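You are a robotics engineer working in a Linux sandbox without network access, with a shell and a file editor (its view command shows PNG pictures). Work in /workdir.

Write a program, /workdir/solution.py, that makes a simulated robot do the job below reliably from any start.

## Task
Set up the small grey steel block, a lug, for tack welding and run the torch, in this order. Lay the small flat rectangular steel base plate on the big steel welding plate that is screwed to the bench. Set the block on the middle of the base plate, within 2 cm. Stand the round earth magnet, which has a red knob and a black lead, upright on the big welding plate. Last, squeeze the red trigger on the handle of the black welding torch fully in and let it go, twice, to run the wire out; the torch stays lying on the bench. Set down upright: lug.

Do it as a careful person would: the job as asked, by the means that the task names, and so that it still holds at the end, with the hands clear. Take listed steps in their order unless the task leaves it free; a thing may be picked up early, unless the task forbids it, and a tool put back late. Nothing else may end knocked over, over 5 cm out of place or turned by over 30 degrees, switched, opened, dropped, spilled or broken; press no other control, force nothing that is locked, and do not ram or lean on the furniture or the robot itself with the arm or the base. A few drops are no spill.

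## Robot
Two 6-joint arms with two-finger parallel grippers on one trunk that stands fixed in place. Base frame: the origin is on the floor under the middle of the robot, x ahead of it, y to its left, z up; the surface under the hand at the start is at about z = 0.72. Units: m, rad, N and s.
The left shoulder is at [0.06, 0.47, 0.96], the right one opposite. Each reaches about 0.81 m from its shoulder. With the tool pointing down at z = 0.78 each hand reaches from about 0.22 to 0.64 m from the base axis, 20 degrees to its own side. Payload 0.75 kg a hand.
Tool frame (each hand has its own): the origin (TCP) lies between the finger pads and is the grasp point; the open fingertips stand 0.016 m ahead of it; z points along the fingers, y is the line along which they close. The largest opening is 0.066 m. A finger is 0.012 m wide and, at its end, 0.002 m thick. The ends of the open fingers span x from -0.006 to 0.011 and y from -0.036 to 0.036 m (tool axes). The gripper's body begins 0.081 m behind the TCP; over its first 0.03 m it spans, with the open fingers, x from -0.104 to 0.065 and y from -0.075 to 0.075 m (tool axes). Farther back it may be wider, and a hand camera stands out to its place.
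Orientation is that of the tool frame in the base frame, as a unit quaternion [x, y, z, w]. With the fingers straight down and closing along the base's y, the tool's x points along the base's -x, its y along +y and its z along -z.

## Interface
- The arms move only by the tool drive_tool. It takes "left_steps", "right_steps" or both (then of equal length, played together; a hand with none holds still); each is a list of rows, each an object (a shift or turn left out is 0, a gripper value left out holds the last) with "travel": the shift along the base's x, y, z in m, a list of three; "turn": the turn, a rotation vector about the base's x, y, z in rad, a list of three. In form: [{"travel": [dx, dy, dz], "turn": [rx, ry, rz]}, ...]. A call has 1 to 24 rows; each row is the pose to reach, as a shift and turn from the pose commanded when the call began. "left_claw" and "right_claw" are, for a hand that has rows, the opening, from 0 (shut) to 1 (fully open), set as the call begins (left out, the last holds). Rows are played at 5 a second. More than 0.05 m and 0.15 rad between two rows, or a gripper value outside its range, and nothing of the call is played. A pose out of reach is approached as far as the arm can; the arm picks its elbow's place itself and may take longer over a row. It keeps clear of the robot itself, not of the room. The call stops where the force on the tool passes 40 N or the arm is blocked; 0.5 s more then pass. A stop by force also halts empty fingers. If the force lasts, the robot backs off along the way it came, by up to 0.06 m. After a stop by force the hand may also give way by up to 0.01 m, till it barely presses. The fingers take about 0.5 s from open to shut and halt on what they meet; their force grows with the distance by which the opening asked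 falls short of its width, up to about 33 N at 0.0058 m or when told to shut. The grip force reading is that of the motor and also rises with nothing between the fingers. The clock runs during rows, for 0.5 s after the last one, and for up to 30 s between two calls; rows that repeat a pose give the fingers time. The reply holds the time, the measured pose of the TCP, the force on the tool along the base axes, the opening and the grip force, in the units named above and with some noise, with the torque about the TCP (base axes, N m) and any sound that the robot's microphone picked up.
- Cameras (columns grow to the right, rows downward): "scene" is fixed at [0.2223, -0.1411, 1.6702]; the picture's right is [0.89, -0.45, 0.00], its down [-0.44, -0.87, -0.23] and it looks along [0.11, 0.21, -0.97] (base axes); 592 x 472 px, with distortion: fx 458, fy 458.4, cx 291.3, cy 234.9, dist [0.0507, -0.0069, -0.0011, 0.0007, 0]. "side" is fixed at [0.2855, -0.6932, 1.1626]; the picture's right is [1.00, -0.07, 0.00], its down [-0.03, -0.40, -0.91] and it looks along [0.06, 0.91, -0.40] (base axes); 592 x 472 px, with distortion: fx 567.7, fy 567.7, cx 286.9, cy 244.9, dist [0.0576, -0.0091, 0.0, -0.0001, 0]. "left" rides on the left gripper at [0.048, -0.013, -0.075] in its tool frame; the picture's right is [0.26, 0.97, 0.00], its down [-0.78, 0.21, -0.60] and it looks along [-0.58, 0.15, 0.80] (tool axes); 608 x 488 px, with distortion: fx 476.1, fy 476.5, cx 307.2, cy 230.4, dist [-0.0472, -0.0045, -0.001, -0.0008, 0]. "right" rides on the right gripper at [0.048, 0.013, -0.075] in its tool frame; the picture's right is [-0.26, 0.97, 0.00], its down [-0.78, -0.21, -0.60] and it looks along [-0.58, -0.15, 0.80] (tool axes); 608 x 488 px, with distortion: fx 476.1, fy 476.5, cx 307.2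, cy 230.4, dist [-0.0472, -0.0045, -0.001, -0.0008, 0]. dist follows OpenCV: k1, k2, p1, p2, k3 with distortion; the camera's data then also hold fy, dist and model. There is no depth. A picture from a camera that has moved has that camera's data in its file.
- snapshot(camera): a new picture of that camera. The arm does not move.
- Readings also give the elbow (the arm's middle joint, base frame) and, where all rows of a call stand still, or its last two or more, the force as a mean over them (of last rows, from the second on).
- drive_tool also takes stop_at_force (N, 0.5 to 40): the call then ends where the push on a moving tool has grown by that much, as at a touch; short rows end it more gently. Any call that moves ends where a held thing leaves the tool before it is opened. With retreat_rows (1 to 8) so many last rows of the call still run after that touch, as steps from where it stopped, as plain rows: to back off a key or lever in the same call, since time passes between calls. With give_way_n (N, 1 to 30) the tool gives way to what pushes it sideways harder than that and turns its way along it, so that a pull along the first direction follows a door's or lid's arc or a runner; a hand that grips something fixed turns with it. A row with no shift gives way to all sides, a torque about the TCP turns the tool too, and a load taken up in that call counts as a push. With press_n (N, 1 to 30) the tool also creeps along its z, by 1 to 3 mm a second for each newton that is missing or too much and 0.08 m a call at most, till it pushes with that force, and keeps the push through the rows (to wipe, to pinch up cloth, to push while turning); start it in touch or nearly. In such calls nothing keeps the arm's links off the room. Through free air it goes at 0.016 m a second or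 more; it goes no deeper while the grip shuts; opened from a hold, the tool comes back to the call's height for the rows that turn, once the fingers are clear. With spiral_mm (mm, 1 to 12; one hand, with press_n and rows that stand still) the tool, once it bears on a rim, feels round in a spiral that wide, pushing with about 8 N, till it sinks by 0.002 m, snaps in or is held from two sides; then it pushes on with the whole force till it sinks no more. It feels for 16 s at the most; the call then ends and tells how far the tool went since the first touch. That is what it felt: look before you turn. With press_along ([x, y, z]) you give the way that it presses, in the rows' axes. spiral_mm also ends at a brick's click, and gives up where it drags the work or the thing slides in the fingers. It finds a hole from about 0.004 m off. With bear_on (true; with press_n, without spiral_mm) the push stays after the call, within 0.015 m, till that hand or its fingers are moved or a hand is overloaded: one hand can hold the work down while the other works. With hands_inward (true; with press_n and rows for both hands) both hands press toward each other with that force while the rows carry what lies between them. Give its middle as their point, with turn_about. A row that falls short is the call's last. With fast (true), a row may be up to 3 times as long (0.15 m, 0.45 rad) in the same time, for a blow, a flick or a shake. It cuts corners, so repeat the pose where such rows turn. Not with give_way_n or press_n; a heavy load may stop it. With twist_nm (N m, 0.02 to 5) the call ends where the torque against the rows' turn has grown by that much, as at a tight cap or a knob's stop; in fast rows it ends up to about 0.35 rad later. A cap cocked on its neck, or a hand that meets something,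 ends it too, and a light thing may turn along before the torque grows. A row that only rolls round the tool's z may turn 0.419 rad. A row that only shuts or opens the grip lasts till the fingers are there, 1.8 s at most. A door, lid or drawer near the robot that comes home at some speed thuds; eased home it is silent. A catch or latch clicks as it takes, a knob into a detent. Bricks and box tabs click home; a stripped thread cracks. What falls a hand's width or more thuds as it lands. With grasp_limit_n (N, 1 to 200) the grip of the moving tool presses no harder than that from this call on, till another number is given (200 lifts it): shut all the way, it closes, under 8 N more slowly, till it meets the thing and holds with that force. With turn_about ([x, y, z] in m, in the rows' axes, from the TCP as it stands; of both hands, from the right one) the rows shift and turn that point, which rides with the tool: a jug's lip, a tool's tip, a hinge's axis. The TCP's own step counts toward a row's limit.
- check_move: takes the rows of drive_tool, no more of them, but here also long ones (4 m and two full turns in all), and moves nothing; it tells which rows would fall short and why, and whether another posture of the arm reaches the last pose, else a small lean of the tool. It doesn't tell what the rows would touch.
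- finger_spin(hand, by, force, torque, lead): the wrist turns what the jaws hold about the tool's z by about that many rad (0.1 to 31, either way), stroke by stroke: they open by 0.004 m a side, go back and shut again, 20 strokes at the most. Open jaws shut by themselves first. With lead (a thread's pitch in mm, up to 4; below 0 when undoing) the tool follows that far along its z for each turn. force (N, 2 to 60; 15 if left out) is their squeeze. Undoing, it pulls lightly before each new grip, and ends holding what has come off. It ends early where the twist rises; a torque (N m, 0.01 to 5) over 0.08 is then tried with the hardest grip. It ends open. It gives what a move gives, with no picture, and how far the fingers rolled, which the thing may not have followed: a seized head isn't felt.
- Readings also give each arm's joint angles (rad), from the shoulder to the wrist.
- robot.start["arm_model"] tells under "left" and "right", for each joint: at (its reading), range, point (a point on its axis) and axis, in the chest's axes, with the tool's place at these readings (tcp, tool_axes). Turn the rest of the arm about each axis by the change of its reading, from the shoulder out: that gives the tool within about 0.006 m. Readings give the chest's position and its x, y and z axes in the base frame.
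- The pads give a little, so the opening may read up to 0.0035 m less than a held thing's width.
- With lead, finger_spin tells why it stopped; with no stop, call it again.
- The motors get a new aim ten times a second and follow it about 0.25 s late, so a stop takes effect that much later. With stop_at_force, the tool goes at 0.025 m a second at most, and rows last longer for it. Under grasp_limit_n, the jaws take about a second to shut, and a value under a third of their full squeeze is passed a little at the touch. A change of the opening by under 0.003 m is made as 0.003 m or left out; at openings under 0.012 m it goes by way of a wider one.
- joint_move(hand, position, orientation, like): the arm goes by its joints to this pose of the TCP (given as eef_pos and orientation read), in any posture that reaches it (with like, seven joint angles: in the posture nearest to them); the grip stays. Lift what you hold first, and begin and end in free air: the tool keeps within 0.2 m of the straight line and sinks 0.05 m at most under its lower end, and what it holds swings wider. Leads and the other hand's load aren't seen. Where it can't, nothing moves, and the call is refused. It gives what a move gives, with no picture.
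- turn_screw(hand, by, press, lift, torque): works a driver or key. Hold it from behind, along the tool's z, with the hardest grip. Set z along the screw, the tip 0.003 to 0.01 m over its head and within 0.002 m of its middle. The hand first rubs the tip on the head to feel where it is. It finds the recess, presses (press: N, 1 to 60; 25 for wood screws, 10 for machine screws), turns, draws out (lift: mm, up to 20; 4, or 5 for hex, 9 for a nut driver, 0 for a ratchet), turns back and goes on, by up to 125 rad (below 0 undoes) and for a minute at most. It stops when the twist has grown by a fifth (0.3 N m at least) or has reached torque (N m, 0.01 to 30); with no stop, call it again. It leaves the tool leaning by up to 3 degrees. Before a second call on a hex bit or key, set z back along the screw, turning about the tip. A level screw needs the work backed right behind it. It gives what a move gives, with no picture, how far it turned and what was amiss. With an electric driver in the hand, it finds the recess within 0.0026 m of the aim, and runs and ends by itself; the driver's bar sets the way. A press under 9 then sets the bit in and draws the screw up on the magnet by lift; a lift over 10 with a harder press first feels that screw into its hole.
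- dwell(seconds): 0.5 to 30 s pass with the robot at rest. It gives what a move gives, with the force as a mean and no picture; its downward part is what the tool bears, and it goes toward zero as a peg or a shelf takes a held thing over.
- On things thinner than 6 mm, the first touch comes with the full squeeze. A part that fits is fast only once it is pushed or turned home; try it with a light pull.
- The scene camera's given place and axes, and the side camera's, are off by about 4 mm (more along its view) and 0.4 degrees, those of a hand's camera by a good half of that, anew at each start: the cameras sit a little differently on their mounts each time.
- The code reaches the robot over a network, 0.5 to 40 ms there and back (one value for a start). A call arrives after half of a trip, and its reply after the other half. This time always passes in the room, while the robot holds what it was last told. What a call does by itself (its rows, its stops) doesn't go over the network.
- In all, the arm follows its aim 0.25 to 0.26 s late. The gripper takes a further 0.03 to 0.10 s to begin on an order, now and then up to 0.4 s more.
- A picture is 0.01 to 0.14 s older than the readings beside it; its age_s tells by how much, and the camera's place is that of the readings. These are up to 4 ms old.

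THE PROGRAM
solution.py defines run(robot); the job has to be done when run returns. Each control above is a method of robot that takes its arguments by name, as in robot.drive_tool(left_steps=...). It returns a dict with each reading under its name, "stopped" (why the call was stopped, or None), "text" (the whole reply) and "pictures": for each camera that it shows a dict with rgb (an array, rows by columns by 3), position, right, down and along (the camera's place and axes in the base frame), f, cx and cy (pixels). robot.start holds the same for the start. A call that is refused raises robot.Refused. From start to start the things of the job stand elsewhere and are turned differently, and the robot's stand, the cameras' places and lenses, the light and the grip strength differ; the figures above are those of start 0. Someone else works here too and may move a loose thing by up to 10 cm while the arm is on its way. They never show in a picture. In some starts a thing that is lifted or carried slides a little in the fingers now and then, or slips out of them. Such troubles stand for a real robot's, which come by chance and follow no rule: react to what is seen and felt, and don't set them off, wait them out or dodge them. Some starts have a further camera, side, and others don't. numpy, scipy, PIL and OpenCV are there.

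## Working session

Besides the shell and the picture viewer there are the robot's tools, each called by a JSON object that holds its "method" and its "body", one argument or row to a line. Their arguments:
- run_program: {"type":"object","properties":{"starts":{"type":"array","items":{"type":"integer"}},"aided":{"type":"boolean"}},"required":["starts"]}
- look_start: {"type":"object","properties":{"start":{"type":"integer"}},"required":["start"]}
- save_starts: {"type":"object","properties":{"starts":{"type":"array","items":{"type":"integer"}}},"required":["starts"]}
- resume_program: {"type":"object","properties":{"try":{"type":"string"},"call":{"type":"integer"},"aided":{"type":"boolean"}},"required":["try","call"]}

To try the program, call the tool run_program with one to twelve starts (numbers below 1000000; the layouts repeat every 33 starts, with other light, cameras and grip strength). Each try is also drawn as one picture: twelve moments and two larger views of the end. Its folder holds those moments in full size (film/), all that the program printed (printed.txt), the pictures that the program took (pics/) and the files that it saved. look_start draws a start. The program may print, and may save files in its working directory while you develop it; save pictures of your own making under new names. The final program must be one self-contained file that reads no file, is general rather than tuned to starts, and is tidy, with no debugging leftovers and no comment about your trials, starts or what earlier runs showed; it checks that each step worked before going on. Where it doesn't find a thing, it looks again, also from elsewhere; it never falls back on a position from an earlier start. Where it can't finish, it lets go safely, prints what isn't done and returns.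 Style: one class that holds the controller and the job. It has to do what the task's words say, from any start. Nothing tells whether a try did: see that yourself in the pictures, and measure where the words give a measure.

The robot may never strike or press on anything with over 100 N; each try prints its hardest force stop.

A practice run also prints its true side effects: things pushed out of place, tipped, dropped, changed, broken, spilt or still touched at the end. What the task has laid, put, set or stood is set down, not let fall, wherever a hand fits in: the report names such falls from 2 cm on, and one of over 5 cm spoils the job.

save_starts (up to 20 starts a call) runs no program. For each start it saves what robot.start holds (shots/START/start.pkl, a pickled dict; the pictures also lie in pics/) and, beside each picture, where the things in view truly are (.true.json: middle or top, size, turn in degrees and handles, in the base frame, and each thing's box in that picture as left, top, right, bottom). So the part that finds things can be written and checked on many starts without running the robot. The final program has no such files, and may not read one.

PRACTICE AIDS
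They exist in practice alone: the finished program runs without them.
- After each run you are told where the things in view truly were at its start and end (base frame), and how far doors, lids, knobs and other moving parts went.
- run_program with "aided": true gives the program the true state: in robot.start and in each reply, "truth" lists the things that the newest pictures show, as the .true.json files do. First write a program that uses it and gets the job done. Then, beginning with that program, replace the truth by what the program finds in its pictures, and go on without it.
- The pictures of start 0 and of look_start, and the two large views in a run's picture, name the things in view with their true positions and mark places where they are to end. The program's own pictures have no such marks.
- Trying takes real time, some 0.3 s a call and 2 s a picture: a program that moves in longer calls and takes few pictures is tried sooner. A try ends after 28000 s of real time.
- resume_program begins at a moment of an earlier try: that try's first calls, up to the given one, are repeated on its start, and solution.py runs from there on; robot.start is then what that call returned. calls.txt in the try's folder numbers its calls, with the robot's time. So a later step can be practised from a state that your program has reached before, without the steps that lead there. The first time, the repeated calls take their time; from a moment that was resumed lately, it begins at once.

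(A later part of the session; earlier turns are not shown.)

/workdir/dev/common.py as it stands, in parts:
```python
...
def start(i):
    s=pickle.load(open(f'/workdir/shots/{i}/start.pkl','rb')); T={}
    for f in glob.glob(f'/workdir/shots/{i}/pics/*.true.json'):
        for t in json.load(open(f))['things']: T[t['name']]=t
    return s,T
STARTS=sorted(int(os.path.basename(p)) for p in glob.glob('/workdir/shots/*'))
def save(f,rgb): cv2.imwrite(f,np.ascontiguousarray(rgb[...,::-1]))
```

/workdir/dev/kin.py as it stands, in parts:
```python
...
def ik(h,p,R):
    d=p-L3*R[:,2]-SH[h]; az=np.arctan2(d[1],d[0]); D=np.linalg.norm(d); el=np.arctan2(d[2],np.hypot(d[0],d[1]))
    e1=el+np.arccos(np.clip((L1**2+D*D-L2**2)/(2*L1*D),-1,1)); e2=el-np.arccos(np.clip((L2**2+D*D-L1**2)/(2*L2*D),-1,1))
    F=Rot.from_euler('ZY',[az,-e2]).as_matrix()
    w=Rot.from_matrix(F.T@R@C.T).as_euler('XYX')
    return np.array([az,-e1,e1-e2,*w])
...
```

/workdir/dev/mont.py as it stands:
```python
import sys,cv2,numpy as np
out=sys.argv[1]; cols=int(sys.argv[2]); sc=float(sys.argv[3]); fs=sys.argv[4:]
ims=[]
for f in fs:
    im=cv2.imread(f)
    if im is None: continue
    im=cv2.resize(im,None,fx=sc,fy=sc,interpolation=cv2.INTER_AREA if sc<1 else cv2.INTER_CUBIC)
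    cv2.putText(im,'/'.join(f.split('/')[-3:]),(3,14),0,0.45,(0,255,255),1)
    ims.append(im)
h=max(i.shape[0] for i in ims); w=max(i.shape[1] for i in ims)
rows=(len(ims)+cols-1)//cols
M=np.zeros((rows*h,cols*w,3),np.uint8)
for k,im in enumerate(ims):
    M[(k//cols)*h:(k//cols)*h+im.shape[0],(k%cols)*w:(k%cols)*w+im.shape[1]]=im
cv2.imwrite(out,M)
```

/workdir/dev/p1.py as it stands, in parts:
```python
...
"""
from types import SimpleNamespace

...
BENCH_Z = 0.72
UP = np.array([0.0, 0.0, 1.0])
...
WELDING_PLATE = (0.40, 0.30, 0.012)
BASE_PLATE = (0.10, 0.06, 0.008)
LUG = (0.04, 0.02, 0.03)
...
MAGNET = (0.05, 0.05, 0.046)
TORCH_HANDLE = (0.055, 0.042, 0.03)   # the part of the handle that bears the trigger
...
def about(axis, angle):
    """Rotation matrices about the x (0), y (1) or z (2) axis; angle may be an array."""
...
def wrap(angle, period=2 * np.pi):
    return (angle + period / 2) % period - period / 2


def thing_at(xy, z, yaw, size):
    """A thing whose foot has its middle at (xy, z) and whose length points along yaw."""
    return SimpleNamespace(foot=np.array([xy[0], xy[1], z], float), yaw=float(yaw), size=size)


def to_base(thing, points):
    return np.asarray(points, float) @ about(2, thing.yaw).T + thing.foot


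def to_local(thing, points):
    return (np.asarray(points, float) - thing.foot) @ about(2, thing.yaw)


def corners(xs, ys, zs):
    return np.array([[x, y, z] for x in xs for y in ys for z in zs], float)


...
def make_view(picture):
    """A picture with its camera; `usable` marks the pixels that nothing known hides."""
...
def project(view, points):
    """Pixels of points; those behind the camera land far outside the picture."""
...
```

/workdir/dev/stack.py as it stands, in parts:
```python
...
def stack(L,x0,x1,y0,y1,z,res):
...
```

```bash
cd /workdir; python dev/mont.py view/a.png 3 0.75 runs/003_start0/pics/0{06,17,34,44,48,51}_left.png; cat runs/003_start0/printed.txt | cut -c1-220 | head -70; cat runs/003_start0/solution.py | tail -60
```

```text
['Refused', 'start']
right err mm [3.4 3.3 2.5] deg [ 0.34  0.46 -0.11] F [14.2, 7.2, 1.0] None [] 1.37 2.6
clock: 2.6
left_eef_pos: [0.4303, 0.2823, 1.002]
left_orientation: [0.001, 1.0, 0.002, -0.005]
left_contact_force: [-4.9, 1.5, -3.3]
left_mean force: [-5.16, 2.38, -3.15]
left_ft_torque: [-0.11, -0.25, -0.01]
left_width: 0.066
left_grip_force: 0.1
left_joint angles: [0.469, 0.208, 0.0, 1.496, 0.002, 1.45, 0.466]
left_elbow: [0.1673, 0.416, 1.2409]
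right_eef_pos: [0.3334, -0.3467, 1.0025]
right_orientation: [0.001, 1.0, 0.003, -0.004]
right_contact_force: [14.2, 7.2, 1.0]
right_mean force: [13.99, 7.16, 1.46]
right_ft_torque: [0.05, -0.45, 0.01]
right_width: 0.066
right_grip_force: 0.1
right_joint angles: [0.417, -0.169, 0.0, 1.953, 0.009, 1.365, 0.417]
right_elbow: [0.0671, -0.4669, 1.2659]
right joints allow a turn about the tool's z of: [2.618, -3.316]
chest position: [-0.0001, 0.0001, 0.9601]
chest axes: [[1.0, 0.0, 0.0], [0.0, 1.0, 0.0], [0.0, 0.0, 1.0]]
dict_keys(['stopped', 'text', 'clock', 'left_eef_pos', 'left_orientation', 'left_contact_force', 'left_mean force', 'left_ft_torque', 'left_width', 'left_grip_force', 'left_joint angles', 'left_elbow', 'right_eef_pos', '
taken
dict_keys(['stopped', 'text', 'taken', 'truth', 'pictures'])
{'stopped': None, 'text': 'left hand would fall short: row 1, 2 (row 1: the arm is stretched; short by 0.239 m and 0.0 rad; no clear posture reaches the last pose from here)', 'left hand would fall short': 'row 1, 2 (row
left err mm [ 2.8 -0.6 -5.8] deg [0.8  0.57 0.  ] F [14.6, -11.7, 3.0] None [] 0.84 4.1
left err mm [-0.1 -0.5  0.1] deg [0.   0.   0.11] F [14.6, -9.4, 3.2] None [] 0.62 5.3
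left err mm [-3.5  0.  12.1] deg [-1.15 -1.37  0.  ] F [-1.2, -0.4, 5.4] None [] 0.85 6.8
left err mm [-2.5  2.3 -4.1] deg [0.11 0.46 0.  ] F [-14.3, 8.4, -2.4] None [] 0.67 7.9
left err mm [-2.  -0.1  0. ] deg [0.11 0.46 0.  ] F [-13.8, 7.6, 1.7] None [] 0.86 9.5
left err mm [0.9 0.5 0.4] deg [ 0.34 -0.11 -0.11] F [-11.8, 5.6, 1.8] None [] 0.6 10.6
left err mm [ 3.7 -2.1  3.7] deg [-0.57 -1.03 -0.11] F [3.2, -2.4, 5.6] None [] 0.8 11.9
left err mm [ 0.2  0.  -0.9] deg [ 0.    0.   -0.11] F [-0.9, -0.9, 3.6] None [] 0.58 13.1
left err mm [-0.4 -0.5 -2.1] deg [0.11 0.34 0.  ] F [5.1, -4.2, 2.4] None [] 0.6 14.2
left err mm [-2.2  1.5 -4.3] deg [0.34 0.46 0.  ] F [9.0, -5.3, 1.2] None [] 0.61 15.3
left err mm [-2.2  4.2 -3.4] deg [0.34 0.69 0.11] F [-9.5, 7.7, -2.7] None [] 0.64 16.5
left err mm [-1.  -0.3 -1.1] deg [0.11 0.23 0.11] F [-4.1, 2.9, -2.2] None [] 0.61 17.6
left err mm [ 4.  -1.7  4.9] deg [-0.46 -0.8   0.11] F [-29.5, 19.7, -3.1] None [] 1.03 19.5
left err mm [ 0.3 -0.3 -4. ] deg [ 0.   -0.11  0.  ] F [15.5, -9.8, 5.1] None [] 0.92 20.7
left err mm [ 0.6 -0.3  3.2] deg [ 0.81  0.2  -0.1 ] F [-28.5, 20.0, -2.1] None [] 1.39 23.4
left err mm [-1.4  0.2 -8.8] deg [ 0.74  0.56 -0.1 ] F [19.7, -13.0, 3.0] None [] 0.61 24.5
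left err mm [0.2 0.2 2.4] deg [ 1.73 -0.21 -0.26] F [-22.9, 15.4, -3.3] None [] 1.43 27.3
left err mm [ -2.8  -0.4 -12.1] deg [0.95 0.51 0.25] F [29.3, -20.4, -1.7] None [] 0.88 28.4
left err mm [  -1.2 -128.3  -13. ] deg [  -0.94    2.21 -156.71] F [31.4, -19.7, -1.2] None [] 0.89 29.8
left err mm [  -0.8 -128.1  -13.1] deg [  -0.61    1.83 -156.46] F [29.9, -19.6, -2.9] None [] 0.53 30.5
left err mm [  -0.4 -125.4  -13. ] deg [  0.27   1.52 -86.25] F [19.2, -12.8, -3.4] None [] 0.52 31.2
left err mm [   1.  -123.4  -12.7] deg [-1.000e-02  1.520e+00 -8.574e+01] F [26.9, -16.6, -2.6] None [] 0.57 32.0
left err mm [4.6 3.  9.4] deg [2.18 4.01 0.57] F [6.3, -12.5, -4.4] None [] 2.83 37.2
left err mm [ 0.  -0.5  1.1] deg [ 0.    0.34 -0.57] F [7.3, -18.3, -3.4] None [] 0.99 38.3
left err mm [-2.9 -0.2 14. ] deg [-0.67  2.55  0.69] F [-8.5, 14.1, 3.6] None [] 2.11 41.6
left err mm [2.5 0.7 1.1] deg [ 0.05  0.41 -0.38] F [-5.6, 9.3, 4.4] None [] 0.78 42.8
left err mm [-3.1 -2.9 -5.6] deg [ 1.12  0.15 -0.35] F [9.9, -9.7, -7.1] None [] 1.78 45.3
left err mm [ 0.5  0.2 -0.3] deg [-0.07 -0.22  0.37] F [9.3, -8.1, -7.7] None [] 0.69 46.4
import numpy as np, pickle, time
from scipy.spatial.transform import Rotation as Rot
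LOG=[]
def run(robot):
    st={'r':robot.start}
    def pose(h):
        r=st['r']; return np.array(r[h+'_eef_pos']), Rot.from_quat(r[h+'_orientation'])
    def go(h,p,R,hold=2,**kw):
        p0,R0=pose(h)
        d=np.array(p)-p0; w=(R*R0.inv()).as_rotvec()
        n=int(max(1,np.ceil(np.linalg.norm(d)/0.035),np.ceil(np.linalg.norm(w)/0.12)))
        n=min(n,22)
        rows=[{'travel':(d*k/n).tolist(),'turn':(w*k/n).tolist()} for k in list(range(1,n+1))+[n]*hold]
        t=time.time()
        r=robot.drive_tool(**{h+'_steps':rows},**kw); st['r']=r
        p1,R1=pose(h)
        print(h,'err mm',np.round((p1-p)*1000,1),'deg',np.round(np.degrees((R1*R.inv()).as_rotvec()),2),'F',r[h+'_contact_force'],r['stopped'],list(r.get('pictures',{})),round(time.time()-t,2),r['clock'])
        return r
    def snap(c,h):
        r=robot.snapshot(camera=c)
        LOG.append(dict(cam=c,r=r,state={k:v for k,v in st['r'].items() if k!='pictures'}))
        return r
    def down(yaw,lean=0):
        return Rot.from_euler('z',yaw,degrees=True)*Rot.from_euler('y',-lean,degrees=True)*Rot.from_quat([0,1,0,0])
    print([m for m in dir(robot) if not m.startswith('_')])
    r=go('right',[0.33,-0.35,1.0],down(0))
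    print(r['text']); print(r.keys())
    r=snap('scene','left'); print(r['text']); print(r.keys())
    print(robot.check_move(left_steps=[{'travel':[0.4,0,-0.2]},{'travel':[-0.25,-0.2,-0.26]}]))
    for p,yaw,lean in [([0.36,0.24,1.0],0,0),([0.40,0.24,0.92],0,0),([0.45,0.24,0.85],0,0),([0.45,0.24,0.80],0,0),([0.45,0.243,0.80],0,0),([0.45,0.24,0.80],0,0),([0.55,0.15,0.85],0,0),([0.55,0.15,0.85],60,0),([0.55,0.15,0.85],120,0),([0.55,0.30,0.85],-60,0),([0.55,0.30,0.85],-130,0),([0.24,0.04,0.85],0,0),([0.292,0.04,0.77],-82,0),([0.308,0.267,0.80],-33,0)]:
        go('left',p,down(yaw,lean)); go('left',p,down(yaw,lean)); snap('left','left')
    snap('side','left')
    pickle.dump(LOG,open('log.pkl','wb'))
```

View /workdir/view/a.png

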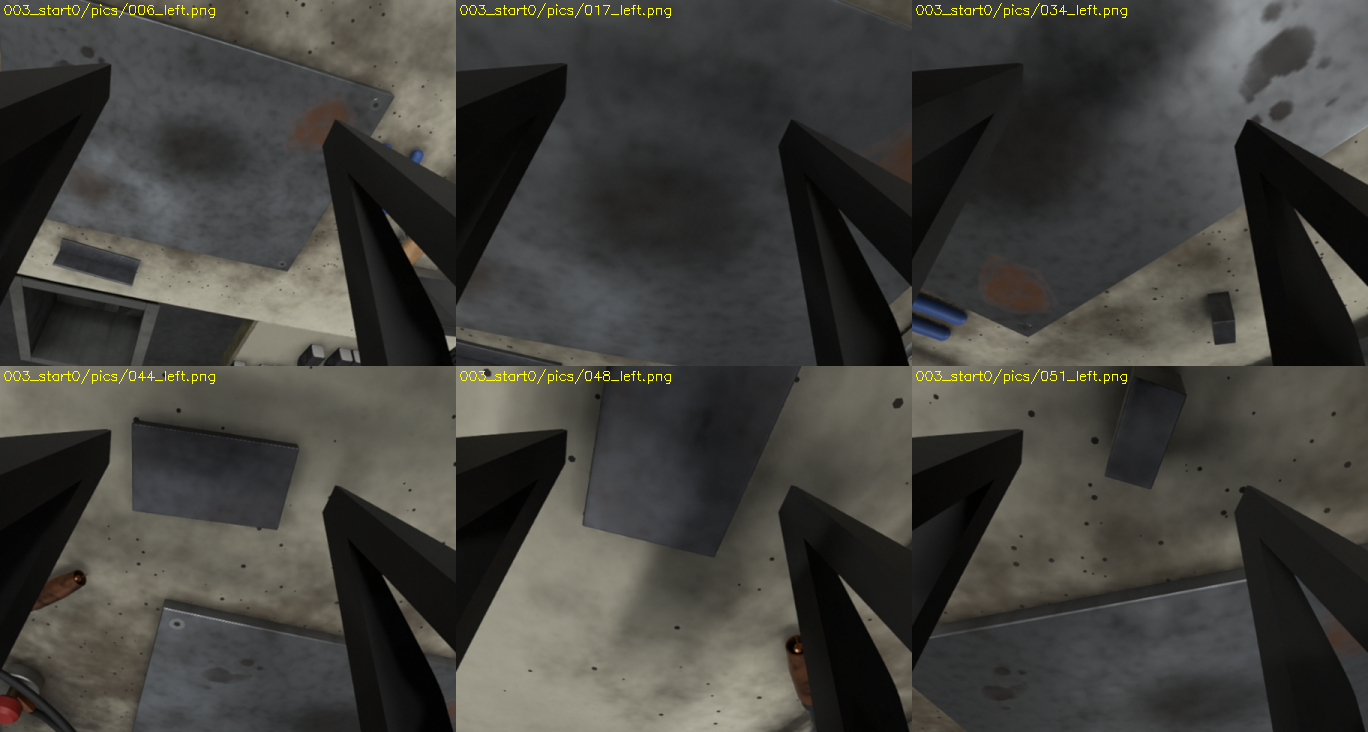

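```bash
cd /workdir; cat > dev/t6.py <<'E'
from common import *
from p1 import *
ims=[]
for i,cam in [(16,'side'),(7,'side'),(22,'side'),(16,'scene'),(8,'right'),(23,'side')]:
    s,T=start(i); v=make_view(s['pictures'][cam]); w=np.array(T['welding plate']['top']); d=w-[.55,.24,.732]
    c=project(v,np.array([.58,-.17,.79])+d); k=3
    im=cv2.warpAffine(np.clip(255*(v.rgb/255)**.6,0,255).astype(np.uint8),np.array([[k,0,225-k*c[0]],[0,k,225-k*c[1]]]),(450,450),flags=cv2.INTER_CUBIC)
    for xs,ys,zs in [((.54,.593),(-.2,-.133),(.82,.835)),((.563,.605),(-.315,-.23),(.72,.785))]:
        P=corners(xs,ys,zs)+d; px=(project(v,P)-c)*k+225
        for a in range(8):
            for b in (1,2,4):
                if not a&b: cv2.line(im,tuple(px[a].astype(int)),tuple(px[a|b].astype(int)),(0,255,0),1)
    ims.append(im)
save('/workdir/view/a.png',np.vstack([np.hstack(ims[:3]),np.hstack(ims[3:])]))
E
cd dev; python t6.py
```

```text
(no output)
```

View /workdir/view/a.png

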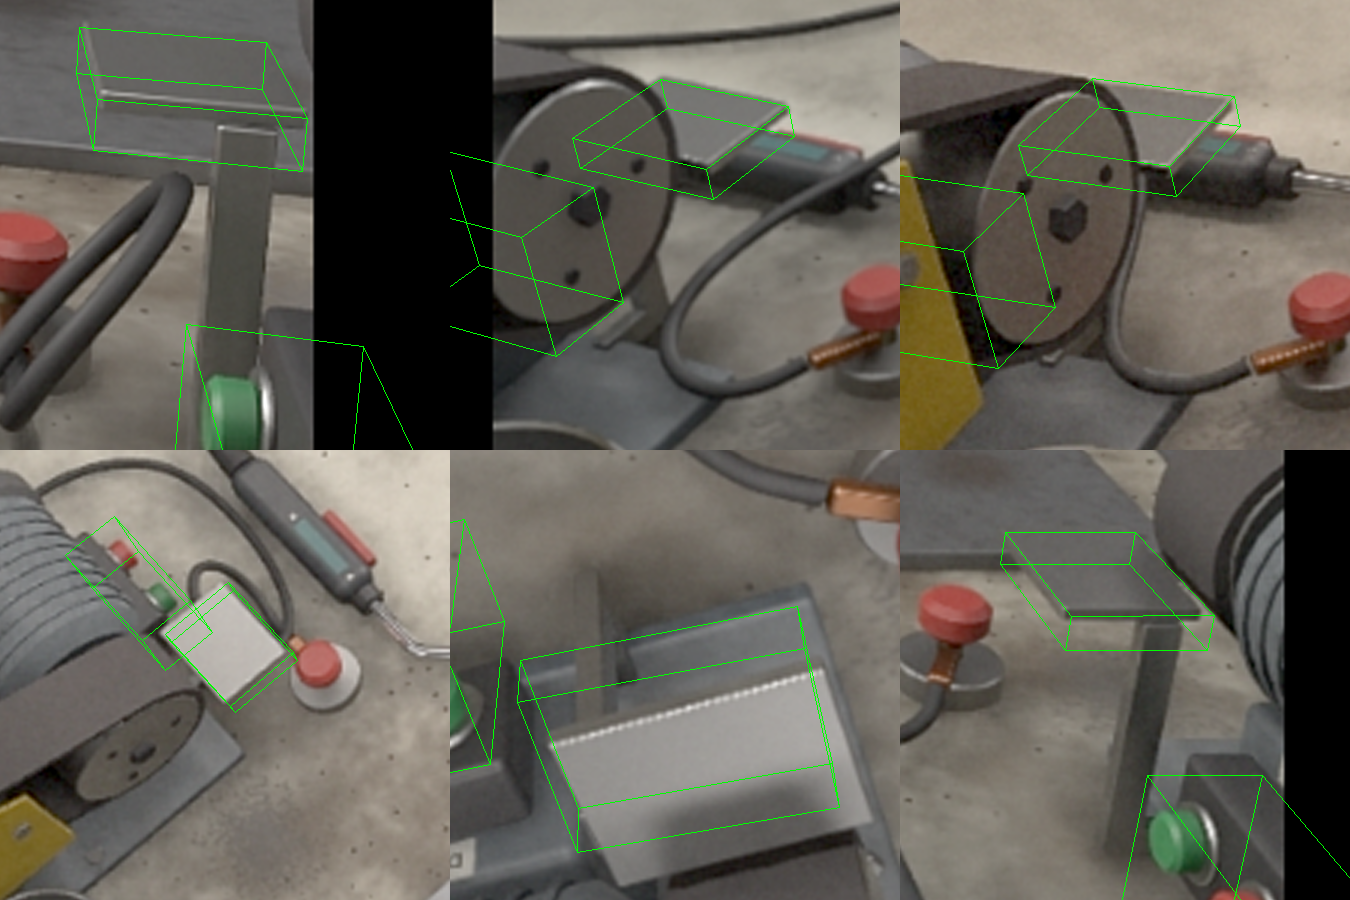

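```bash
cd /workdir/dev; cat > p2.py <<'E'


# ---------------------------------------------------------------- arms and planning

HANDS = ("left", "right")
SHOULDER = {"left": np.array([0.06, 0.47, 0.96]), "right": np.array([0.06, -0.47, 0.96])}
UPPER_ARM, FOREARM, WRIST = 0.3059, 0.300, 0.1997
JOINT_LOW = np.array([-2.6, -2.8, 0.65, -2.6, 0.25, -2.95])
JOINT_HIGH = np.array([2.6, -0.21, 2.75, 2.6, 2.1, 2.95])
PARKED = {"left": np.array([0.0, 0.21, 0.97, -1.8, 0.0]),
          "right": np.array([0.0, -0.21, 0.97, 1.8, 0.0])}

# Boxes to keep clear of, as x, y and z ranges: the robot's platform in the base frame; the
# grinder, its rest, post and buttons, the pot, the welder and the hand tools from the middle
# of the welding plate (x to the right along it, y away from the robot); the torch in its frame.
PLATFORM = ((-0.3, 0.18), (-0.6, 0.6), (0.78, 0.84))
FIXTURES = (((0.365, 0.62), (0.035, 0.35), (0, 0.19)),
            ((0.363, 0.43), (-0.02, 0.035), (0.105, 0.115)),
            ((0.425, 0.438), (0.008, 0.025), (0, 0.11)),
            ((0.46, 0.545), (0.0, 0.045), (0, 0.065)),
            ((0.25, 0.36), (0.17, 0.28), (0, 0.105)),
            ((0.73, 1.1), (-0.04, 0.4), (0, 0.28)),
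            ((-0.36, -0.22), (-0.16, 0.11), (0, 0.04)),
            ((0.0, 0.16), (0.18, 0.26), (0, 0.04)))
TORCH = (((-0.04, 0.12), (-0.021, 0.021), (0, 0.03)),
         ((-0.11, -0.04), (-0.005, 0.015), (0, 0.022)),
         ((-0.19, -0.11), (-0.075, 0.015), (0, 0.022)))

YAWS = np.radians(np.arange(0, 360, 10))
LEANS = np.radians(np.arange(-30, 51, 10))


def tool_axes(poses):
    return about(2, poses[..., 3]) @ about(1, np.pi - poses[..., 4])


def joint_angles(hand, place, axes):
    """Waist, shoulder, elbow, forearm roll, wrist pitch and wrist roll for these tool poses."""
    reach = place - WRIST * axes[..., 2] - SHOULDER[hand]
    span = np.linalg.norm(reach, axis=-1)
    waist, rise = np.arctan2(reach[..., 1], reach[..., 0]), np.arcsin(reach[..., 2] / span)
    upper, fore = (np.arccos(np.clip((a * a + span ** 2 - b * b) / (2 * a * span), -1, 1))
                   for a, b in ((UPPER_ARM, FOREARM), (FOREARM, UPPER_ARM)))
    w = about(1, rise - fore) @ about(2, -waist) @ axes @ about(1, -np.pi / 2)
    return np.stack([waist, -rise - upper, upper + fore, np.arctan2(w[..., 1, 0], -w[..., 2, 0]),
                     np.arccos(np.clip(w[..., 0, 0], -1, 1)),
                     np.arctan2(w[..., 0, 1], w[..., 0, 2])], -1)


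def tool_pose(hand, q):
    """The tool's place and axes at these joint angles."""
    upper = about(2, q[..., 0]) @ about(1, q[..., 1])
    fore = upper @ about(1, q[..., 2])
    axes = (fore @ about(0, q[..., 3]) @ about(1, q[..., 4]) @ about(0, q[..., 5])
            @ about(1, np.pi / 2))
    return (SHOULDER[hand] + UPPER_ARM * upper[..., 0] + FOREARM * fore[..., 0]
            + WRIST * axes[..., 2]), axes


def backed(pose, distance, aside=0.0):
    """The pose drawn back along the fingers, and shifted toward the camera's side."""
    moved = np.array(pose, float)
    moved[..., :3] += tool_axes(moved) @ np.array([aside, 0, -distance])
    return moved


def raised(pose, height):
    return pose + np.array([0, 0, height, 0, 0])


def path_through(hand, stops, stride=0.025):
    """Poses a short step apart that swing round the shoulder from one stop to the next."""
    stops = np.array(stops, float)
    offset = stops[:, :2] - SHOULDER[hand][:2]
    bearing = np.arctan2(offset[:, 1], offset[:, 0])
    polar = np.c_[np.hypot(*offset.T), bearing, stops[:, 2], wrap(stops[:, 3] - bearing), stops[:, 4]]
    rows = []
    for a, b in zip(polar, polar[1:]):
        d = b - a
        shift = np.linalg.norm([d[0], d[1] * max(a[0], b[0]), d[2]])
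        turn = np.hypot(d[1] + d[3], d[4])
        count = int(np.ceil(max(shift / stride, turn / 0.1, 1e-6)))
        rows += [a + d * (k + 1) / count for k in range(count)]
    radius, bearing, z, yaw, lean = np.array(rows).T
    return np.c_[SHOULDER[hand][0] + radius * np.cos(bearing),
                 SHOULDER[hand][1] + radius * np.sin(bearing), z, yaw + bearing, lean]


def gripper_balls(hand):
    """Balls (x, y, z, radius) in the tool frame that cover the gripper; the fingers come first."""
    fingers = [(0.003, side * y, z, r) for side in (-1, 1) for y, z, r in
               ((0.034, 0.011, 0.005), (0.038, -0.005, 0.01), (0.042, -0.025, 0.016),
                (0.049, -0.055, 0.025))]
    rail = [(0, y, -0.088, 0.022) for y in (-0.058, -0.02, 0.02, 0.058)]
    camera = (0.052, -0.013 if hand == "left" else 0.013, -0.082, 0.02)
    body = [(-0.095, 0, -0.112, 0.03), (-0.055, 0, -0.115, 0.032)]
    return np.array(fingers + rail + [camera] + body + [(0, 0, z, 0.04) for z in (-0.13, -0.2)])


def extent(thing):
    """The thing as an obstacle: its frame and its box."""
    length, width, height = thing.size
    return thing, ((-length / 2, length / 2), (-width / 2, width / 2), (0, height))


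def distance_to(obstacles, points):
    """How far each point is from the nearest obstacle."""
    nearest = np.ones(np.shape(points)[:-1])
    for frame, box in obstacles:
        low, high = np.array(box).T
        local = to_local(frame, points)
        nearest = np.minimum(nearest, np.linalg.norm(local - np.clip(local, low, high), axis=-1))
    return nearest


def awkwardness(hand, poses, obstacles, load=np.zeros((0, 4))):
    """The cost of each pose: it grows near a joint's limit or an obstacle, and is infinite there."""
    axes = tool_axes(poses)
    q = joint_angles(hand, poses[..., :3], axes)
    margin = np.minimum(q - JOINT_LOW, JOINT_HIGH - q)
    cost = np.where(margin.min(-1) > 0, (np.clip(1 - margin / 0.4, 0, 1) ** 2).sum(-1), np.inf)
    possible = np.isfinite(cost)
    balls = np.vstack([gripper_balls(hand), load])
    centres = poses[possible][:, None, :3] + balls[:, :3] @ axes[possible].swapaxes(1, 2)
    gaps = distance_to(obstacles, centres) - balls[:, 3]
    over_bench = (centres[..., 2] - balls[:, 3] - BENCH_Z)[:, 8:len(balls) - len(load)]
    gap = np.minimum(gaps.min(1), over_bench.min(1))
    cost[possible] += np.where(gap > 0.004, 3 * np.clip(1 - gap / 0.025, 0, 1) ** 2, np.inf)
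    return cost


def grip_of(size):
    """How a thing is held: how far ahead of the TCP and how high on it, the turns of the hand
    against its length that fit with their costs, and the cost of leaning."""
    turns = np.full(len(YAWS), np.inf)
    if size == MAGNET:
        return 0.006, 0.036, np.zeros(len(YAWS)), 1.0
    turns[::18] = 0
    if size == BASE_PLATE:
        return 0.014, 0.002, turns, 8.0
    if size == TORCH_HANDLE:
        return 0.012, 0.015, turns, 3.0
    turns[9::18] = 0.5
    return 0.006, size[2] - 0.011, turns, 2.0


def grasp_pose(size, foot, yaw, lean):
    """The hand's pose on a thing that stands at foot; the last three may be arrays."""
    depth, height = grip_of(size)[:2]
    angles = np.stack(np.broadcast_arrays(foot[..., 0], yaw, lean)[1:], -1)
    axes = about(2, angles[..., 0]) @ about(1, np.pi - angles[..., 1])
    lift = height + (0.005 * np.abs(np.sin(angles[..., 1:])) if size == BASE_PLATE else 0)
    return np.concatenate([foot + lift * UP - axes @ np.array([0.004, 0, depth]), angles], -1)


def grasp_costs(hand, size, feet, yaws, obstacles):
    """The cost of holding a thing at each foot, by yaw and lean of the hand."""
    poses = grasp_pose(size, np.reshape(feet, (-1, 1, 1, 3)), yaws[:, None], LEANS)
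    cost = awkwardness(hand, poses, obstacles) + grip_of(size)[3] * LEANS ** 2
    possible = np.isfinite(cost)
    cost[possible] += 0.3 * awkwardness(hand, backed(poses[possible], 0.05), obstacles)
    return cost


def best_transfer(thing, feet, prices, obstacles):
    """The easiest way to take a thing and set it down at one of these feet.

    `prices` is the cost of the thing ending at each foot with each of YAWS.
    """
    turn_costs = grip_of(thing.size)[2]
    best = SimpleNamespace(cost=np.inf)
    for hand in HANDS:
        picks = grasp_costs(hand, thing.size, thing.foot, thing.yaw + YAWS, obstacles)[0]
        picks = picks + turn_costs[:, None]
        if np.isinf(picks).all():
            continue
        places = grasp_costs(hand, thing.size, feet, YAWS, obstacles)
        for turn, lean in np.argwhere(np.isfinite(picks)):
            swing = np.abs(wrap(YAWS - thing.yaw - YAWS[turn]))
            total = picks[turn, lean] + places[..., lean] + np.roll(prices, turn, 1) + 0.2 * swing
            spot, yaw = np.unravel_index(total.argmin(), total.shape)
            if total[spot, yaw] < best.cost:
                best = SimpleNamespace(cost=total[spot, yaw], hand=hand, turn=YAWS[turn],
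                                       lean=LEANS[lean], goal=thing_at(
                                           feet[spot], feet[spot][2], YAWS[yaw] - YAWS[turn],
                                           thing.size))
    return best


def onward_costs(size, stages, feet, prices, obstacles):
    """What it costs to bring a thing on to one of these feet from each stage and each of YAWS."""
    turn_costs = grip_of(size)[2]
    onward = np.full((len(stages), len(YAWS)), np.inf)
    for hand in HANDS:
        places = grasp_costs(hand, size, feet, YAWS, obstacles) + prices.min(1)[:, None, None]
        whole = (grasp_costs(hand, size, stages, YAWS, obstacles) + places.min((0, 1))).min(-1)
        for turn in np.flatnonzero(np.isfinite(turn_costs)):
            onward = np.minimum(onward, np.roll(whole, -turn, 1) + turn_costs[turn])
    return onward


def best_route(hand, start, goal, obstacles, load=np.zeros((0, 4))):
    """Stops from start to goal: up, across and down, as low as the obstacles let it be."""
    least = 0.03 if len(load) else 0.0
    routes = []
    for up, down in itertools.product((0, 0.015, 0.035, 0.06, 0.1, 0.16), repeat=2):
        stops = [start, raised(start, least + up), raised(goal, least + down), goal]
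        path = path_through(hand, stops, 0.015)
        away = np.minimum(*(np.linalg.norm(path[:, :2] - end[:2], axis=1) for end in (start, goal)))
        cost = np.minimum(np.where(away > 0.002, awkwardness(hand, path, obstacles, load),
                                   awkwardness(hand, path, obstacles)), 30)
        routes.append((np.sort(cost)[-5:].mean() + 8 * (up + down), stops))
    return min(routes, key=lambda route: route[0])
E
sed -i 's/^from types import SimpleNamespace/import itertools\nfrom types import SimpleNamespace/' p1.py
cat > t7.py <<'E'
from common import start,STARTS
exec(open('p1.py').read()+open('p2.py').read())
import time,kin
np.set_printoptions(suppress=True,precision=2,linewidth=200)
p=np.array([.4,.1,.8,.3,.4]); q=joint_angles('left',p[:3],tool_axes(p)); print(q,kin.ik('left',p[:3],tool_axes(p)),tool_pose('left',q)[0],abs(tool_pose('left',q)[1]-tool_axes(p)).max())
def th(T,n,size): t=T[n]; return thing_at(t['centre'],BENCH_Z,np.radians(t['yaw']),size)
def grid(xs,ys,z,st=.03): return corners(np.arange(xs[0],xs[1]+1e-6,st),np.arange(ys[0],ys[1]+1e-6,st),(z,))
for i in range(33):
    s,T=start(i); t0=time.time()
    y=np.radians(T['welding plate']['yaw']); W=thing_at(np.array(T['welding plate']['top'])+about(2,y)@[.01,.01,0],BENCH_Z,y,WELDING_PLATE)
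    torch=thing_at(to_base(W,[.437,-.10,0]),BENCH_Z,y,TORCH_HANDLE)
    things={'B':th(T,'steel base plate',BASE_PLATE),'L':th(T,'steel lug',LUG),'M':th(T,'earth magnet',MAGNET)}
    fixed=[(thing_at((0,0),0,0,None),PLATFORM)]+[(W,b) for b in FIXTURES]
    out=f'{i:2d}'
    for n in 'BLM':
        obs=fixed+[(torch,b) for b in TORCH]+[extent(t) for k,t in things.items() if k!=n]
        if n=='B':
            loc=grid((-.11,.04),(-.07,.05),.012); feet=to_base(W,loc); pr=4*np.abs(loc[:,0]+.08)+3*np.abs(loc[:,1]+.07)
        elif n=='L': feet=things['B'].foot[None]+[0,0,.008]; pr=np.zeros(1); obs=obs[:-2]+obs[-1:]
        else:
            loc=grid((.03,.12),(-.1,.08),.012); feet=to_base(W,loc); pr=np.where(np.linalg.norm(feet-things['B'].foot,axis=1)>.11,4*(.12-loc[:,0]),np.inf)
        pr=np.tile(pr[:,None],len(YAWS)); t=things[n]
        for leg in range(3):
            b=best_transfer(t,feet,pr,obs); relay=False
            if b.cost>3:
                st=grid((.28,.62),(-.2,.25),BENCH_Z); r=np.hypot(*t.size[:2])/2
                st=st[distance_to(obs+[extent(W)],st)>r+.01]
                c=best_transfer(t,st,onward_costs(t.size,st,feet,pr,obs)+1.5+2*np.linalg.norm(st-t.foot,axis=1)[:,None],obs)
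                if c.cost<b.cost: out+=f' (d {b.cost:.1f})'; b=c; relay=True
            if np.isinf(b.cost):
                out+=f' | {n} DRAG'; t=thing_at(t.foot+[.06,0,0],BENCH_Z,t.yaw,t.size); continue
            p0=grasp_pose(t.size,t.foot,t.yaw+b.turn,b.lean); p1=grasp_pose(t.size,b.goal.foot,b.goal.yaw+b.turn,b.lean)
            pts=to_base(t,corners((-t.size[0]/2,0,t.size[0]/2),(-t.size[1]/2,t.size[1]/2),(0.004,))); load=np.c_[(pts-p0[:3])@tool_axes(p0),np.full(6,.004)]
            rc,stops=best_route(b.hand,p0,p1,obs,load)
            ac,_=best_route(b.hand,PARKED[b.hand],backed(p0,.1,.02),obs)
            out+=f' | {n} {b.hand[0]} c{b.cost:.1f} ln{np.degrees(b.lean):.0f} r{rc:.1f} a{ac:.1f} h{(stops[1][2]-p0[2])*100:.0f},{(stops[2][2]-p1[2])*100:.0f}'+(f' @{b.goal.foot[:2]}' if relay else '')
            t=things[n]=b.goal
            if not relay: break
    obs=fixed+[extent(t) for t in things.values()]
    c=np.array([grasp_costs(h,TORCH_HANDLE,torch.foot,torch.yaw+YAWS[::18],obs)[0] for h in HANDS]); k=np.unravel_index(c.argmin(),c.shape)
    print(out,f'| T {k[0]}{k[1]} {np.degrees(LEANS[k[2]]):.0f} c{c.min():.1f} t{time.time()-t0:.1f}')
E
python t7.py
```

```text
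[-0.98 -0.71  1.34  0.5   0.89 -1.59] [-0.98 -0.71  1.34  0.5   0.89 -1.59] [0.4 0.1 0.8] 1.6653345369377348e-16
 0 | B l c0.0 ln0 r0.0 a0.2 h3,3 | L l c0.1 ln-10 r0.0 a0.0 h3,3 | M r c5.7 ln50 r24.5 a0.0 h3,3 | T 10 -20 c0.4 t2.4
 1 | B l c0.0 ln0 r0.0 a0.1 h3,3 | L l c0.1 ln-10 r0.0 a0.0 h3,3 | M l c2.4 ln40 r0.8 a0.4 h3,3 | T 10 -20 c0.4 t1.1
 2 | B l c0.7 ln0 r0.5 a0.3 h5,5 | L l c0.3 ln-10 r0.1 a0.0 h3,3 (d inf) | M r c6.0 ln50 r1.7 a0.5 h3,5 @[ 0.37 -0.02] | M l c0.5 ln20 r0.1 a0.0 h3,3 | T 10 -20 c0.6 t3.2
 3 (d inf) | B r c4.7 ln-10 r1.4 a0.3 h3,3 @[0.28 0.01] | B l c0.1 ln0 r0.3 a0.3 h5,5 | L l c0.0 ln0 r0.0 a0.0 h3,3 | M l c1.6 ln-30 r0.6 a0.1 h3,3 | T 10 -20 c0.4 t2.5
 4 | B l c2.5 ln-10 r1.3 a12.5 h3,3 | L l c2.0 ln-20 r0.2 a0.1 h3,3 | M r c3.8 ln40 r1.4 a0.2 h3,3 | T 10 -20 c0.4 t2.4
 5 | B l c0.0 ln0 r0.1 a0.1 h5,3 | L l c0.2 ln-10 r0.0 a0.0 h3,3 | M l c1.2 ln-30 r0.4 a0.0 h3,3 | T 10 -20 c0.4 t1.2
 6 | B l c0.0 ln0 r0.0 a0.2 h3,3 | L l c0.1 ln-10 r0.0 a0.0 h3,3 | M l c3.9 ln50 r1.4 a0.9 h3,3 | T 10 -20 c0.4 t3.2
 7 | B l c0.3 ln0 r0.1 a0.3 h3,3 | L l c0.1 ln0 r0.0 a0.0 h3,3 | M r c3.0 ln40 r1.4 a0.0 h3,3 | T 10 -20 c0.4 t0.9
 8 (d inf) | B r c2.4 ln-10 r0.0 a0.2 h3,3 @[0.28 0.01] | B l c0.1 ln0 r0.0 a0.3 h3,3 | L l c0.1 ln0 r0.0 a0.0 h3,3 | M r c3.3 ln50 r12.9 a0.0 h3,3 | T 10 -20 c0.4 t2.9
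 9 | B l c0.2 ln0 r0.3 a0.2 h6,3 | L l c0.1 ln0 r0.0 a0.0 h3,3 | M r c3.2 ln40 r1.3 a0.1 h3,3 | T 10 -20 c0.4 t2.4
10 | B l c1.0 ln10 r0.4 a0.3 h5,3 | L l c0.0 ln0 r0.0 a0.0 h3,3 | M l c3.2 ln40 r1.3 a0.8 h3,3 | T 10 -20 c0.4 t2.9
11 | B DRAG | B l c1.5 ln-10 r0.6 a0.7 h3,3 | L l c0.0 ln0 r0.0 a0.0 h3,3 | M r c3.7 ln40 r1.3 a0.5 h3,3 | T 10 -20 c0.4 t3.3
12 | B r c1.7 ln-10 r0.2 a0.0 h3,3 | L r c0.4 ln-10 r0.2 a0.0 h3,3 | M r c0.3 ln-10 r0.1 a0.0 h3,3 | T 10 -20 c0.5 t1.3
13 (d inf) | B r c2.0 ln0 r0.1 a0.1 h3,3 @[0.28 0.01] | B l c0.1 ln0 r0.0 a0.3 h3,3 | L l c0.0 ln0 r0.0 a0.0 h3,3 | M l c2.2 ln40 r0.7 a0.2 h3,3 | T 10 -20 c0.4 t2.5
14 | B l c1.1 ln-10 r0.5 a0.5 h5,3 | L l c0.0 ln0 r0.0 a0.0 h3,3 (d inf) | M r c5.5 ln50 r7.7 a0.3 h3,3 @[0.37 0.01] | M l c0.1 ln10 r0.2 a0.0 h5,3 | T 10 -20 c0.4 t3.3
15 | B l c2.7 ln-10 r1.1 a0.3 h3,3 | L l c0.1 ln-10 r0.0 a0.0 h3,3 | M l c4.0 ln50 r1.5 a1.0 h3,3 | T 10 -20 c0.4 t2.9
16 | B l c0.6 ln0 r0.4 a0.2 h3,5 | L l c0.3 ln10 r0.1 a0.0 h3,3 (d inf) | M r c4.1 ln40 r0.7 a0.1 h5,5 @[ 0.37 -0.02] | M l c0.5 ln20 r0.1 a0.0 h3,3 | T 10 -20 c0.6 t3.9
17 | B l c5.2 ln-20 r2.1 a0.7 h3,3 | L l c0.1 ln0 r0.0 a0.0 h3,3 (d 4.0) | M r c2.8 ln30 r0.8 a0.0 h5,5 @[0.34 0.01] | M l c0.1 ln10 r0.1 a0.0 h5,3 | T 10 -20 c0.4 t4.2
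18 (d inf) | B r c2.3 ln0 r0.2 a0.3 h3,3 @[ 0.28 -0.02] | B l c0.4 ln0 r0.4 a0.3 h6,3 | L l c0.2 ln-10 r0.0 a0.0 h3,3 | M r c3.3 ln40 r1.3 a0.0 h3,3 | T 10 -20 c0.4 t4.4
19 | B l c0.9 ln-10 r0.3 a0.3 h3,3 | L l c0.6 ln0 r0.1 a0.1 h3,3 | M r c1.9 ln30 r0.9 a0.1 h3,3 | T 10 -20 c0.4 t0.9
20 | B l c0.7 ln10 r0.1 a0.3 h3,3 | L l c0.6 ln-10 r0.0 a0.0 h3,3 (d inf) | M r c5.9 ln50 r1.5 a0.3 h3,5 @[ 0.37 -0.02] | M l c0.5 ln20 r0.1 a0.0 h3,3 | T 10 -20 c0.6 t4.1
21 | B l c1.0 ln-10 r0.4 a0.2 h3,5 | L l c0.1 ln0 r0.0 a0.0 h3,3 | M l c1.1 ln-30 r0.3 a0.0 h3,3 | T 10 -20 c0.4 t1.4
22 | B DRAG | B l c0.0 ln0 r0.0 a0.2 h3,3 | L l c0.6 ln0 r0.0 a0.1 h3,3 | M r c3.4 ln50 r12.8 a0.0 h3,3 | T 10 -20 c0.4 t2.9
23 (d inf) | B r c2.0 ln0 r0.1 a0.3 h3,3 @[0.28 0.01] | B l c0.2 ln0 r0.1 a0.2 h3,3 | L l c1.5 ln-30 r0.0 a0.1 h3,3 | M r c3.7 ln40 r1.5 a0.0 h3,3 | T 10 -20 c0.4 t4.7
24 | B l c0.0 ln0 r0.0 a0.0 h3,3 | L l c0.0 ln0 r0.0 a0.0 h3,3 | M l c3.7 ln50 r1.3 a0.9 h3,3 | T 10 -20 c0.4 t3.1
25 | B l c1.2 ln-10 r30.0 a0.2 h3,3 | L l c0.6 ln-10 r0.1 a0.2 h3,3 | M r c3.9 ln40 r1.4 a0.4 h3,3 | T 10 -20 c0.4 t2.9
26 (d inf) | B r c4.2 ln-10 r1.0 a0.3 h3,3 @[0.28 0.01] | B l c0.2 ln0 r0.1 a0.3 h3,3 | L l c0.2 ln0 r0.1 a0.1 h3,3 | M r c3.8 ln40 r1.3 a0.2 h3,3 | T 10 -20 c0.4 t4.1
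27 | B l c2.6 ln-20 r0.1 a0.2 h3,3 | L l c0.7 ln-20 r0.0 a0.0 h3,3 | M r c3.5 ln40 r1.3 a0.1 h3,3 | T 10 -20 c0.4 t2.5
28 | B r c1.2 ln10 r0.1 a0.3 h3,3 | L r c3.7 ln40 r0.7 a0.3 h3,3 | M r c0.0 ln0 r0.0 a0.5 h3,3 | T 00 -30 cinf t4.4
29 | B DRAG | B l c0.0 ln0 r0.0 a0.1 h3,3 | L l c0.4 ln-10 r0.1 a0.1 h3,3 | M l c2.9 ln40 r1.1 a0.7 h3,3 | T 10 -20 c0.4 t2.1
30 | B DRAG | B l c0.2 ln0 r0.4 a0.3 h5,5 | L l c0.1 ln10 r0.0 a0.0 h3,3 | M r c3.6 ln40 r1.3 a0.1 h3,3 | T 10 -20 c0.4 t3.5
31 | B l c0.1 ln0 r0.0 a0.0 h3,3 | L l c0.0 ln0 r0.0 a0.0 h3,3 (d inf) | M r c3.6 ln40 r0.8 a0.0 h5,5 @[ 0.37 -0.02] | M l c0.3 ln20 r0.1 a0.0 h5,3 | T 10 -20 c0.4 t3.3
32 | B l c0.3 ln0 r0.1 a0.0 h3,3 | L l c0.0 ln0 r0.0 a0.0 h3,3 | M r c3.3 ln40 r1.3 a0.1 h3,3 | T 10 -20 c0.4 t2.8
```

```bash
cd /workdir/dev; cat > t8.py <<'E'
from common import start,STARTS
exec(open('p1.py').read()+open('p2.py').read())
np.set_printoptions(suppress=True,precision=3,linewidth=200)
s,T=start(28); print(T['torch trigger'],T['welding torch'])
y=np.radians(T['welding plate']['yaw']); W=thing_at(np.array(T['welding plate']['top'])+about(2,y)@[.01,.01,0],BENCH_Z,y,WELDING_PLATE)
torch=thing_at(to_base(W,[.437,-.10,0]),BENCH_Z,y,TORCH_HANDLE); print(torch)
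fixed=[(thing_at((0,0),0,0,None),PLATFORM)]+[(W,b) for b in FIXTURES]
for sh in (0,-.018):
  for turn in (0,np.pi):
    for lean in np.radians([-40,-30,-20,-10,0,10,20,30,40,50]):
        p=grasp_pose(TORCH_HANDLE,to_base(torch,[sh,0,0]),torch.yaw+turn,lean); ax=tool_axes(p); b=gripper_balls('right'); c=p[:3]+b[:,:3]@ax.T
        g=distance_to(fixed,c)-b[:,3]
        print(sh,round(turn),round(np.degrees(lean)),joint_angles('right',p[:3],ax),g.min().round(3),g.argmin(),(c[8:,2]-b[8:,3]).min().round(3))
print(s['arm_model']['right'])
E
python t8.py
```

```text
{'name': 'torch trigger', 'centre': [0.239, -0.46, 0.735], 'handles': [[0.235, -0.457, 0.735]], 'moves': 'slides', 'axis': [0.71, -0.71, 0.0], 'now': -0.0, 'shut_open': [0.0, 0.005]} {'name': 'welding torch', 'centre': [0.247, -0.439, 0.735], 'size': [0.31, 0.093, 0.03], 'yaw': -135.0, 'tilt': 0, 'foot_top_z': [0.72, 0.75], 'handles': [[0.233, -0.495, 0.735]]}
namespace(foot=array([ 0.249, -0.471,  0.72 ]), yaw=-2.356194490192345, size=(0.055, 0.042, 0.03))
0 0 -40 [-0.832 -0.832  2.642  1.804  0.721 -0.367] -0.037 15 0.736
0 0 -30 [-0.613 -0.983  2.663  1.921  0.552 -0.207] -0.032 14 0.763
0 0 -20 [-0.388 -1.099  2.646  1.906  0.34   0.067] -0.032 14 0.788
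0 0 -10 [-0.186 -1.157  2.593  1.33   0.148  0.85 ] -0.03 13 0.81
0 0 0 [-0.023 -1.156  2.514 -0.     0.212  2.333] -0.011 13 0.809
0 0 10 [ 0.102 -1.11   2.419 -0.278  0.412  2.721] 0.0 11 0.799
0 0 20 [ 0.196 -1.033  2.314 -0.338  0.611  2.86 ] 0.0 11 0.787
0 0 30 [ 0.265 -0.937  2.203 -0.354  0.801  2.932] 0.0 11 0.772
0 0 40 [ 0.316 -0.829  2.09  -0.357  0.982  2.975] 0.003 11 0.756
0 0 50 [ 0.353 -0.713  1.977 -0.358  1.157  3.003] 0.01 11 0.739
0 3 -40 [ 0.325 -0.804  2.066 -0.35   0.983 -0.163] 0.005 8 0.736
0 3 -30 [ 0.277 -0.915  2.179 -0.345  0.804 -0.205] 0.001 8 0.763
0 3 -20 [ 0.212 -1.014  2.29  -0.327  0.616 -0.276] 0.0 8 0.788
0 3 -10 [ 0.125 -1.095  2.397 -0.264  0.42  -0.411] -0.0 8 0.81
0 3 0 [ 0.007 -1.149  2.495  0.     0.225 -0.778] 0.0 8 0.809
0 3 10 [-0.147 -1.161  2.578  1.232  0.148 -2.154] -0.005 12 0.799
0 3 20 [-0.341 -1.117  2.637  1.881  0.33  -3.   ] -0.015 11 0.787
0 3 30 [-0.563 -1.012  2.663  1.922  0.546  2.991] -0.022 11 0.772
0 3 40 [-0.787 -0.866  2.649  1.816  0.724  2.817] -0.031 15 0.756
0 3 50 [-0.981 -0.707  2.6    1.654  0.854  2.716] -0.04 15 0.739
-0.018 0 -40 [-0.699 -0.832  2.64   1.921  0.75  -0.351] -0.032 14 0.736
-0.018 0 -30 [-0.487 -0.986  2.649  2.014  0.557 -0.168] -0.031 14 0.763
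-0.018 0 -20 [-0.28  -1.097  2.619  1.952  0.328  0.132] -0.03 13 0.788
-0.018 0 -10 [-0.101 -1.147  2.556  1.212  0.144  1.054] -0.03 13 0.81
-0.018 0 0 [ 0.042 -1.14   2.47  -0.     0.241  2.399] -0.008 13 0.809
-0.018 0 10 [ 0.152 -1.091  2.369 -0.241  0.446  2.734] 0.0 11 0.799
-0.018 0 20 [ 0.234 -1.013  2.259 -0.301  0.648  2.861] 0.0 11 0.787
-0.018 0 30 [ 0.296 -0.917  2.145 -0.321  0.84   2.928] 0.0 11 0.772
-0.018 0 40 [ 0.342 -0.809  2.029 -0.329  1.024  2.968] 0.003 11 0.756
-0.018 0 50 [ 0.376 -0.694  1.913 -0.333  1.201  2.994] 0.014 11 0.739
-0.018 3 -40 [ 0.35  -0.785  2.004 -0.323  1.026 -0.171] 0.007 8 0.736
-0.018 3 -30 [ 0.307 -0.895  2.12  -0.313  0.844 -0.21 ] 0.001 8 0.763
-0.018 3 -20 [ 0.249 -0.994  2.235 -0.291  0.654 -0.276] 0.0 8 0.788
-0.018 3 -10 [ 0.172 -1.076  2.346 -0.229  0.455 -0.399] -0.0 8 0.81
-0.018 3 0 [ 0.069 -1.133  2.449  0.     0.255 -0.717] 0.0 8 0.809
-0.018 3 10 [-0.067 -1.15   2.539  1.105  0.147 -1.945] 0.0 8 0.799
-0.018 3 20 [-0.238 -1.113  2.608  1.919  0.316 -2.931] -0.003 11 0.787
-0.018 3 30 [-0.441 -1.015  2.646  2.01   0.547  3.031] -0.014 11 0.772
-0.018 3 40 [-0.654 -0.867  2.646  1.931  0.749  2.837] -0.022 11 0.756
-0.018 3 50 [-0.85  -0.702  2.607  1.782  0.898  2.71 ] -0.033 15 0.739
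{'at': [0.31713, -0.47787, 0.0, 2.14484, 0.00157, 1.48161, 0.31625], 'range': [[-3.05433, 3.05433], [-1.81514, 1.22173], [0.0, 0.0], [0.03491, 3.10669], [-3.05433, 3.05433], [-1.8326, 2.19911], [-3.05433, 3.05433]], 'point': [[0.06, -0.47, -0.0481], [0.06, -0.47, 0.0], [0.06, -0.47, 0.0], [-0.0208, -0.4965, 0.2938], [0.1683, -0.4345, 0.2746], [0.2629, -0.4034, 0.265], [0.2621, -0.4035, 0.1602]], 'axis': [[0.0, 0.0, 1.0], [-0.3119, 0.9501, 0.0], [0.0, 0.0, 0.0], [-0.3119, 0.9501, 0.0], [0.9457, 0.3104, -0.096], [-0.3117, 0.9502, 0.0015], [-0.007, -0.0007, -1.0]], 'slides': [False, False, False, False, False, False, False], 'tcp': [0.2615, -0.4035, 0.0652], 'tool_axes': [[-1.0, 0.0, 0.0062], [0.0, 1.0, -0.0007], [-0.0062, -0.0007, -1.0]]}
```

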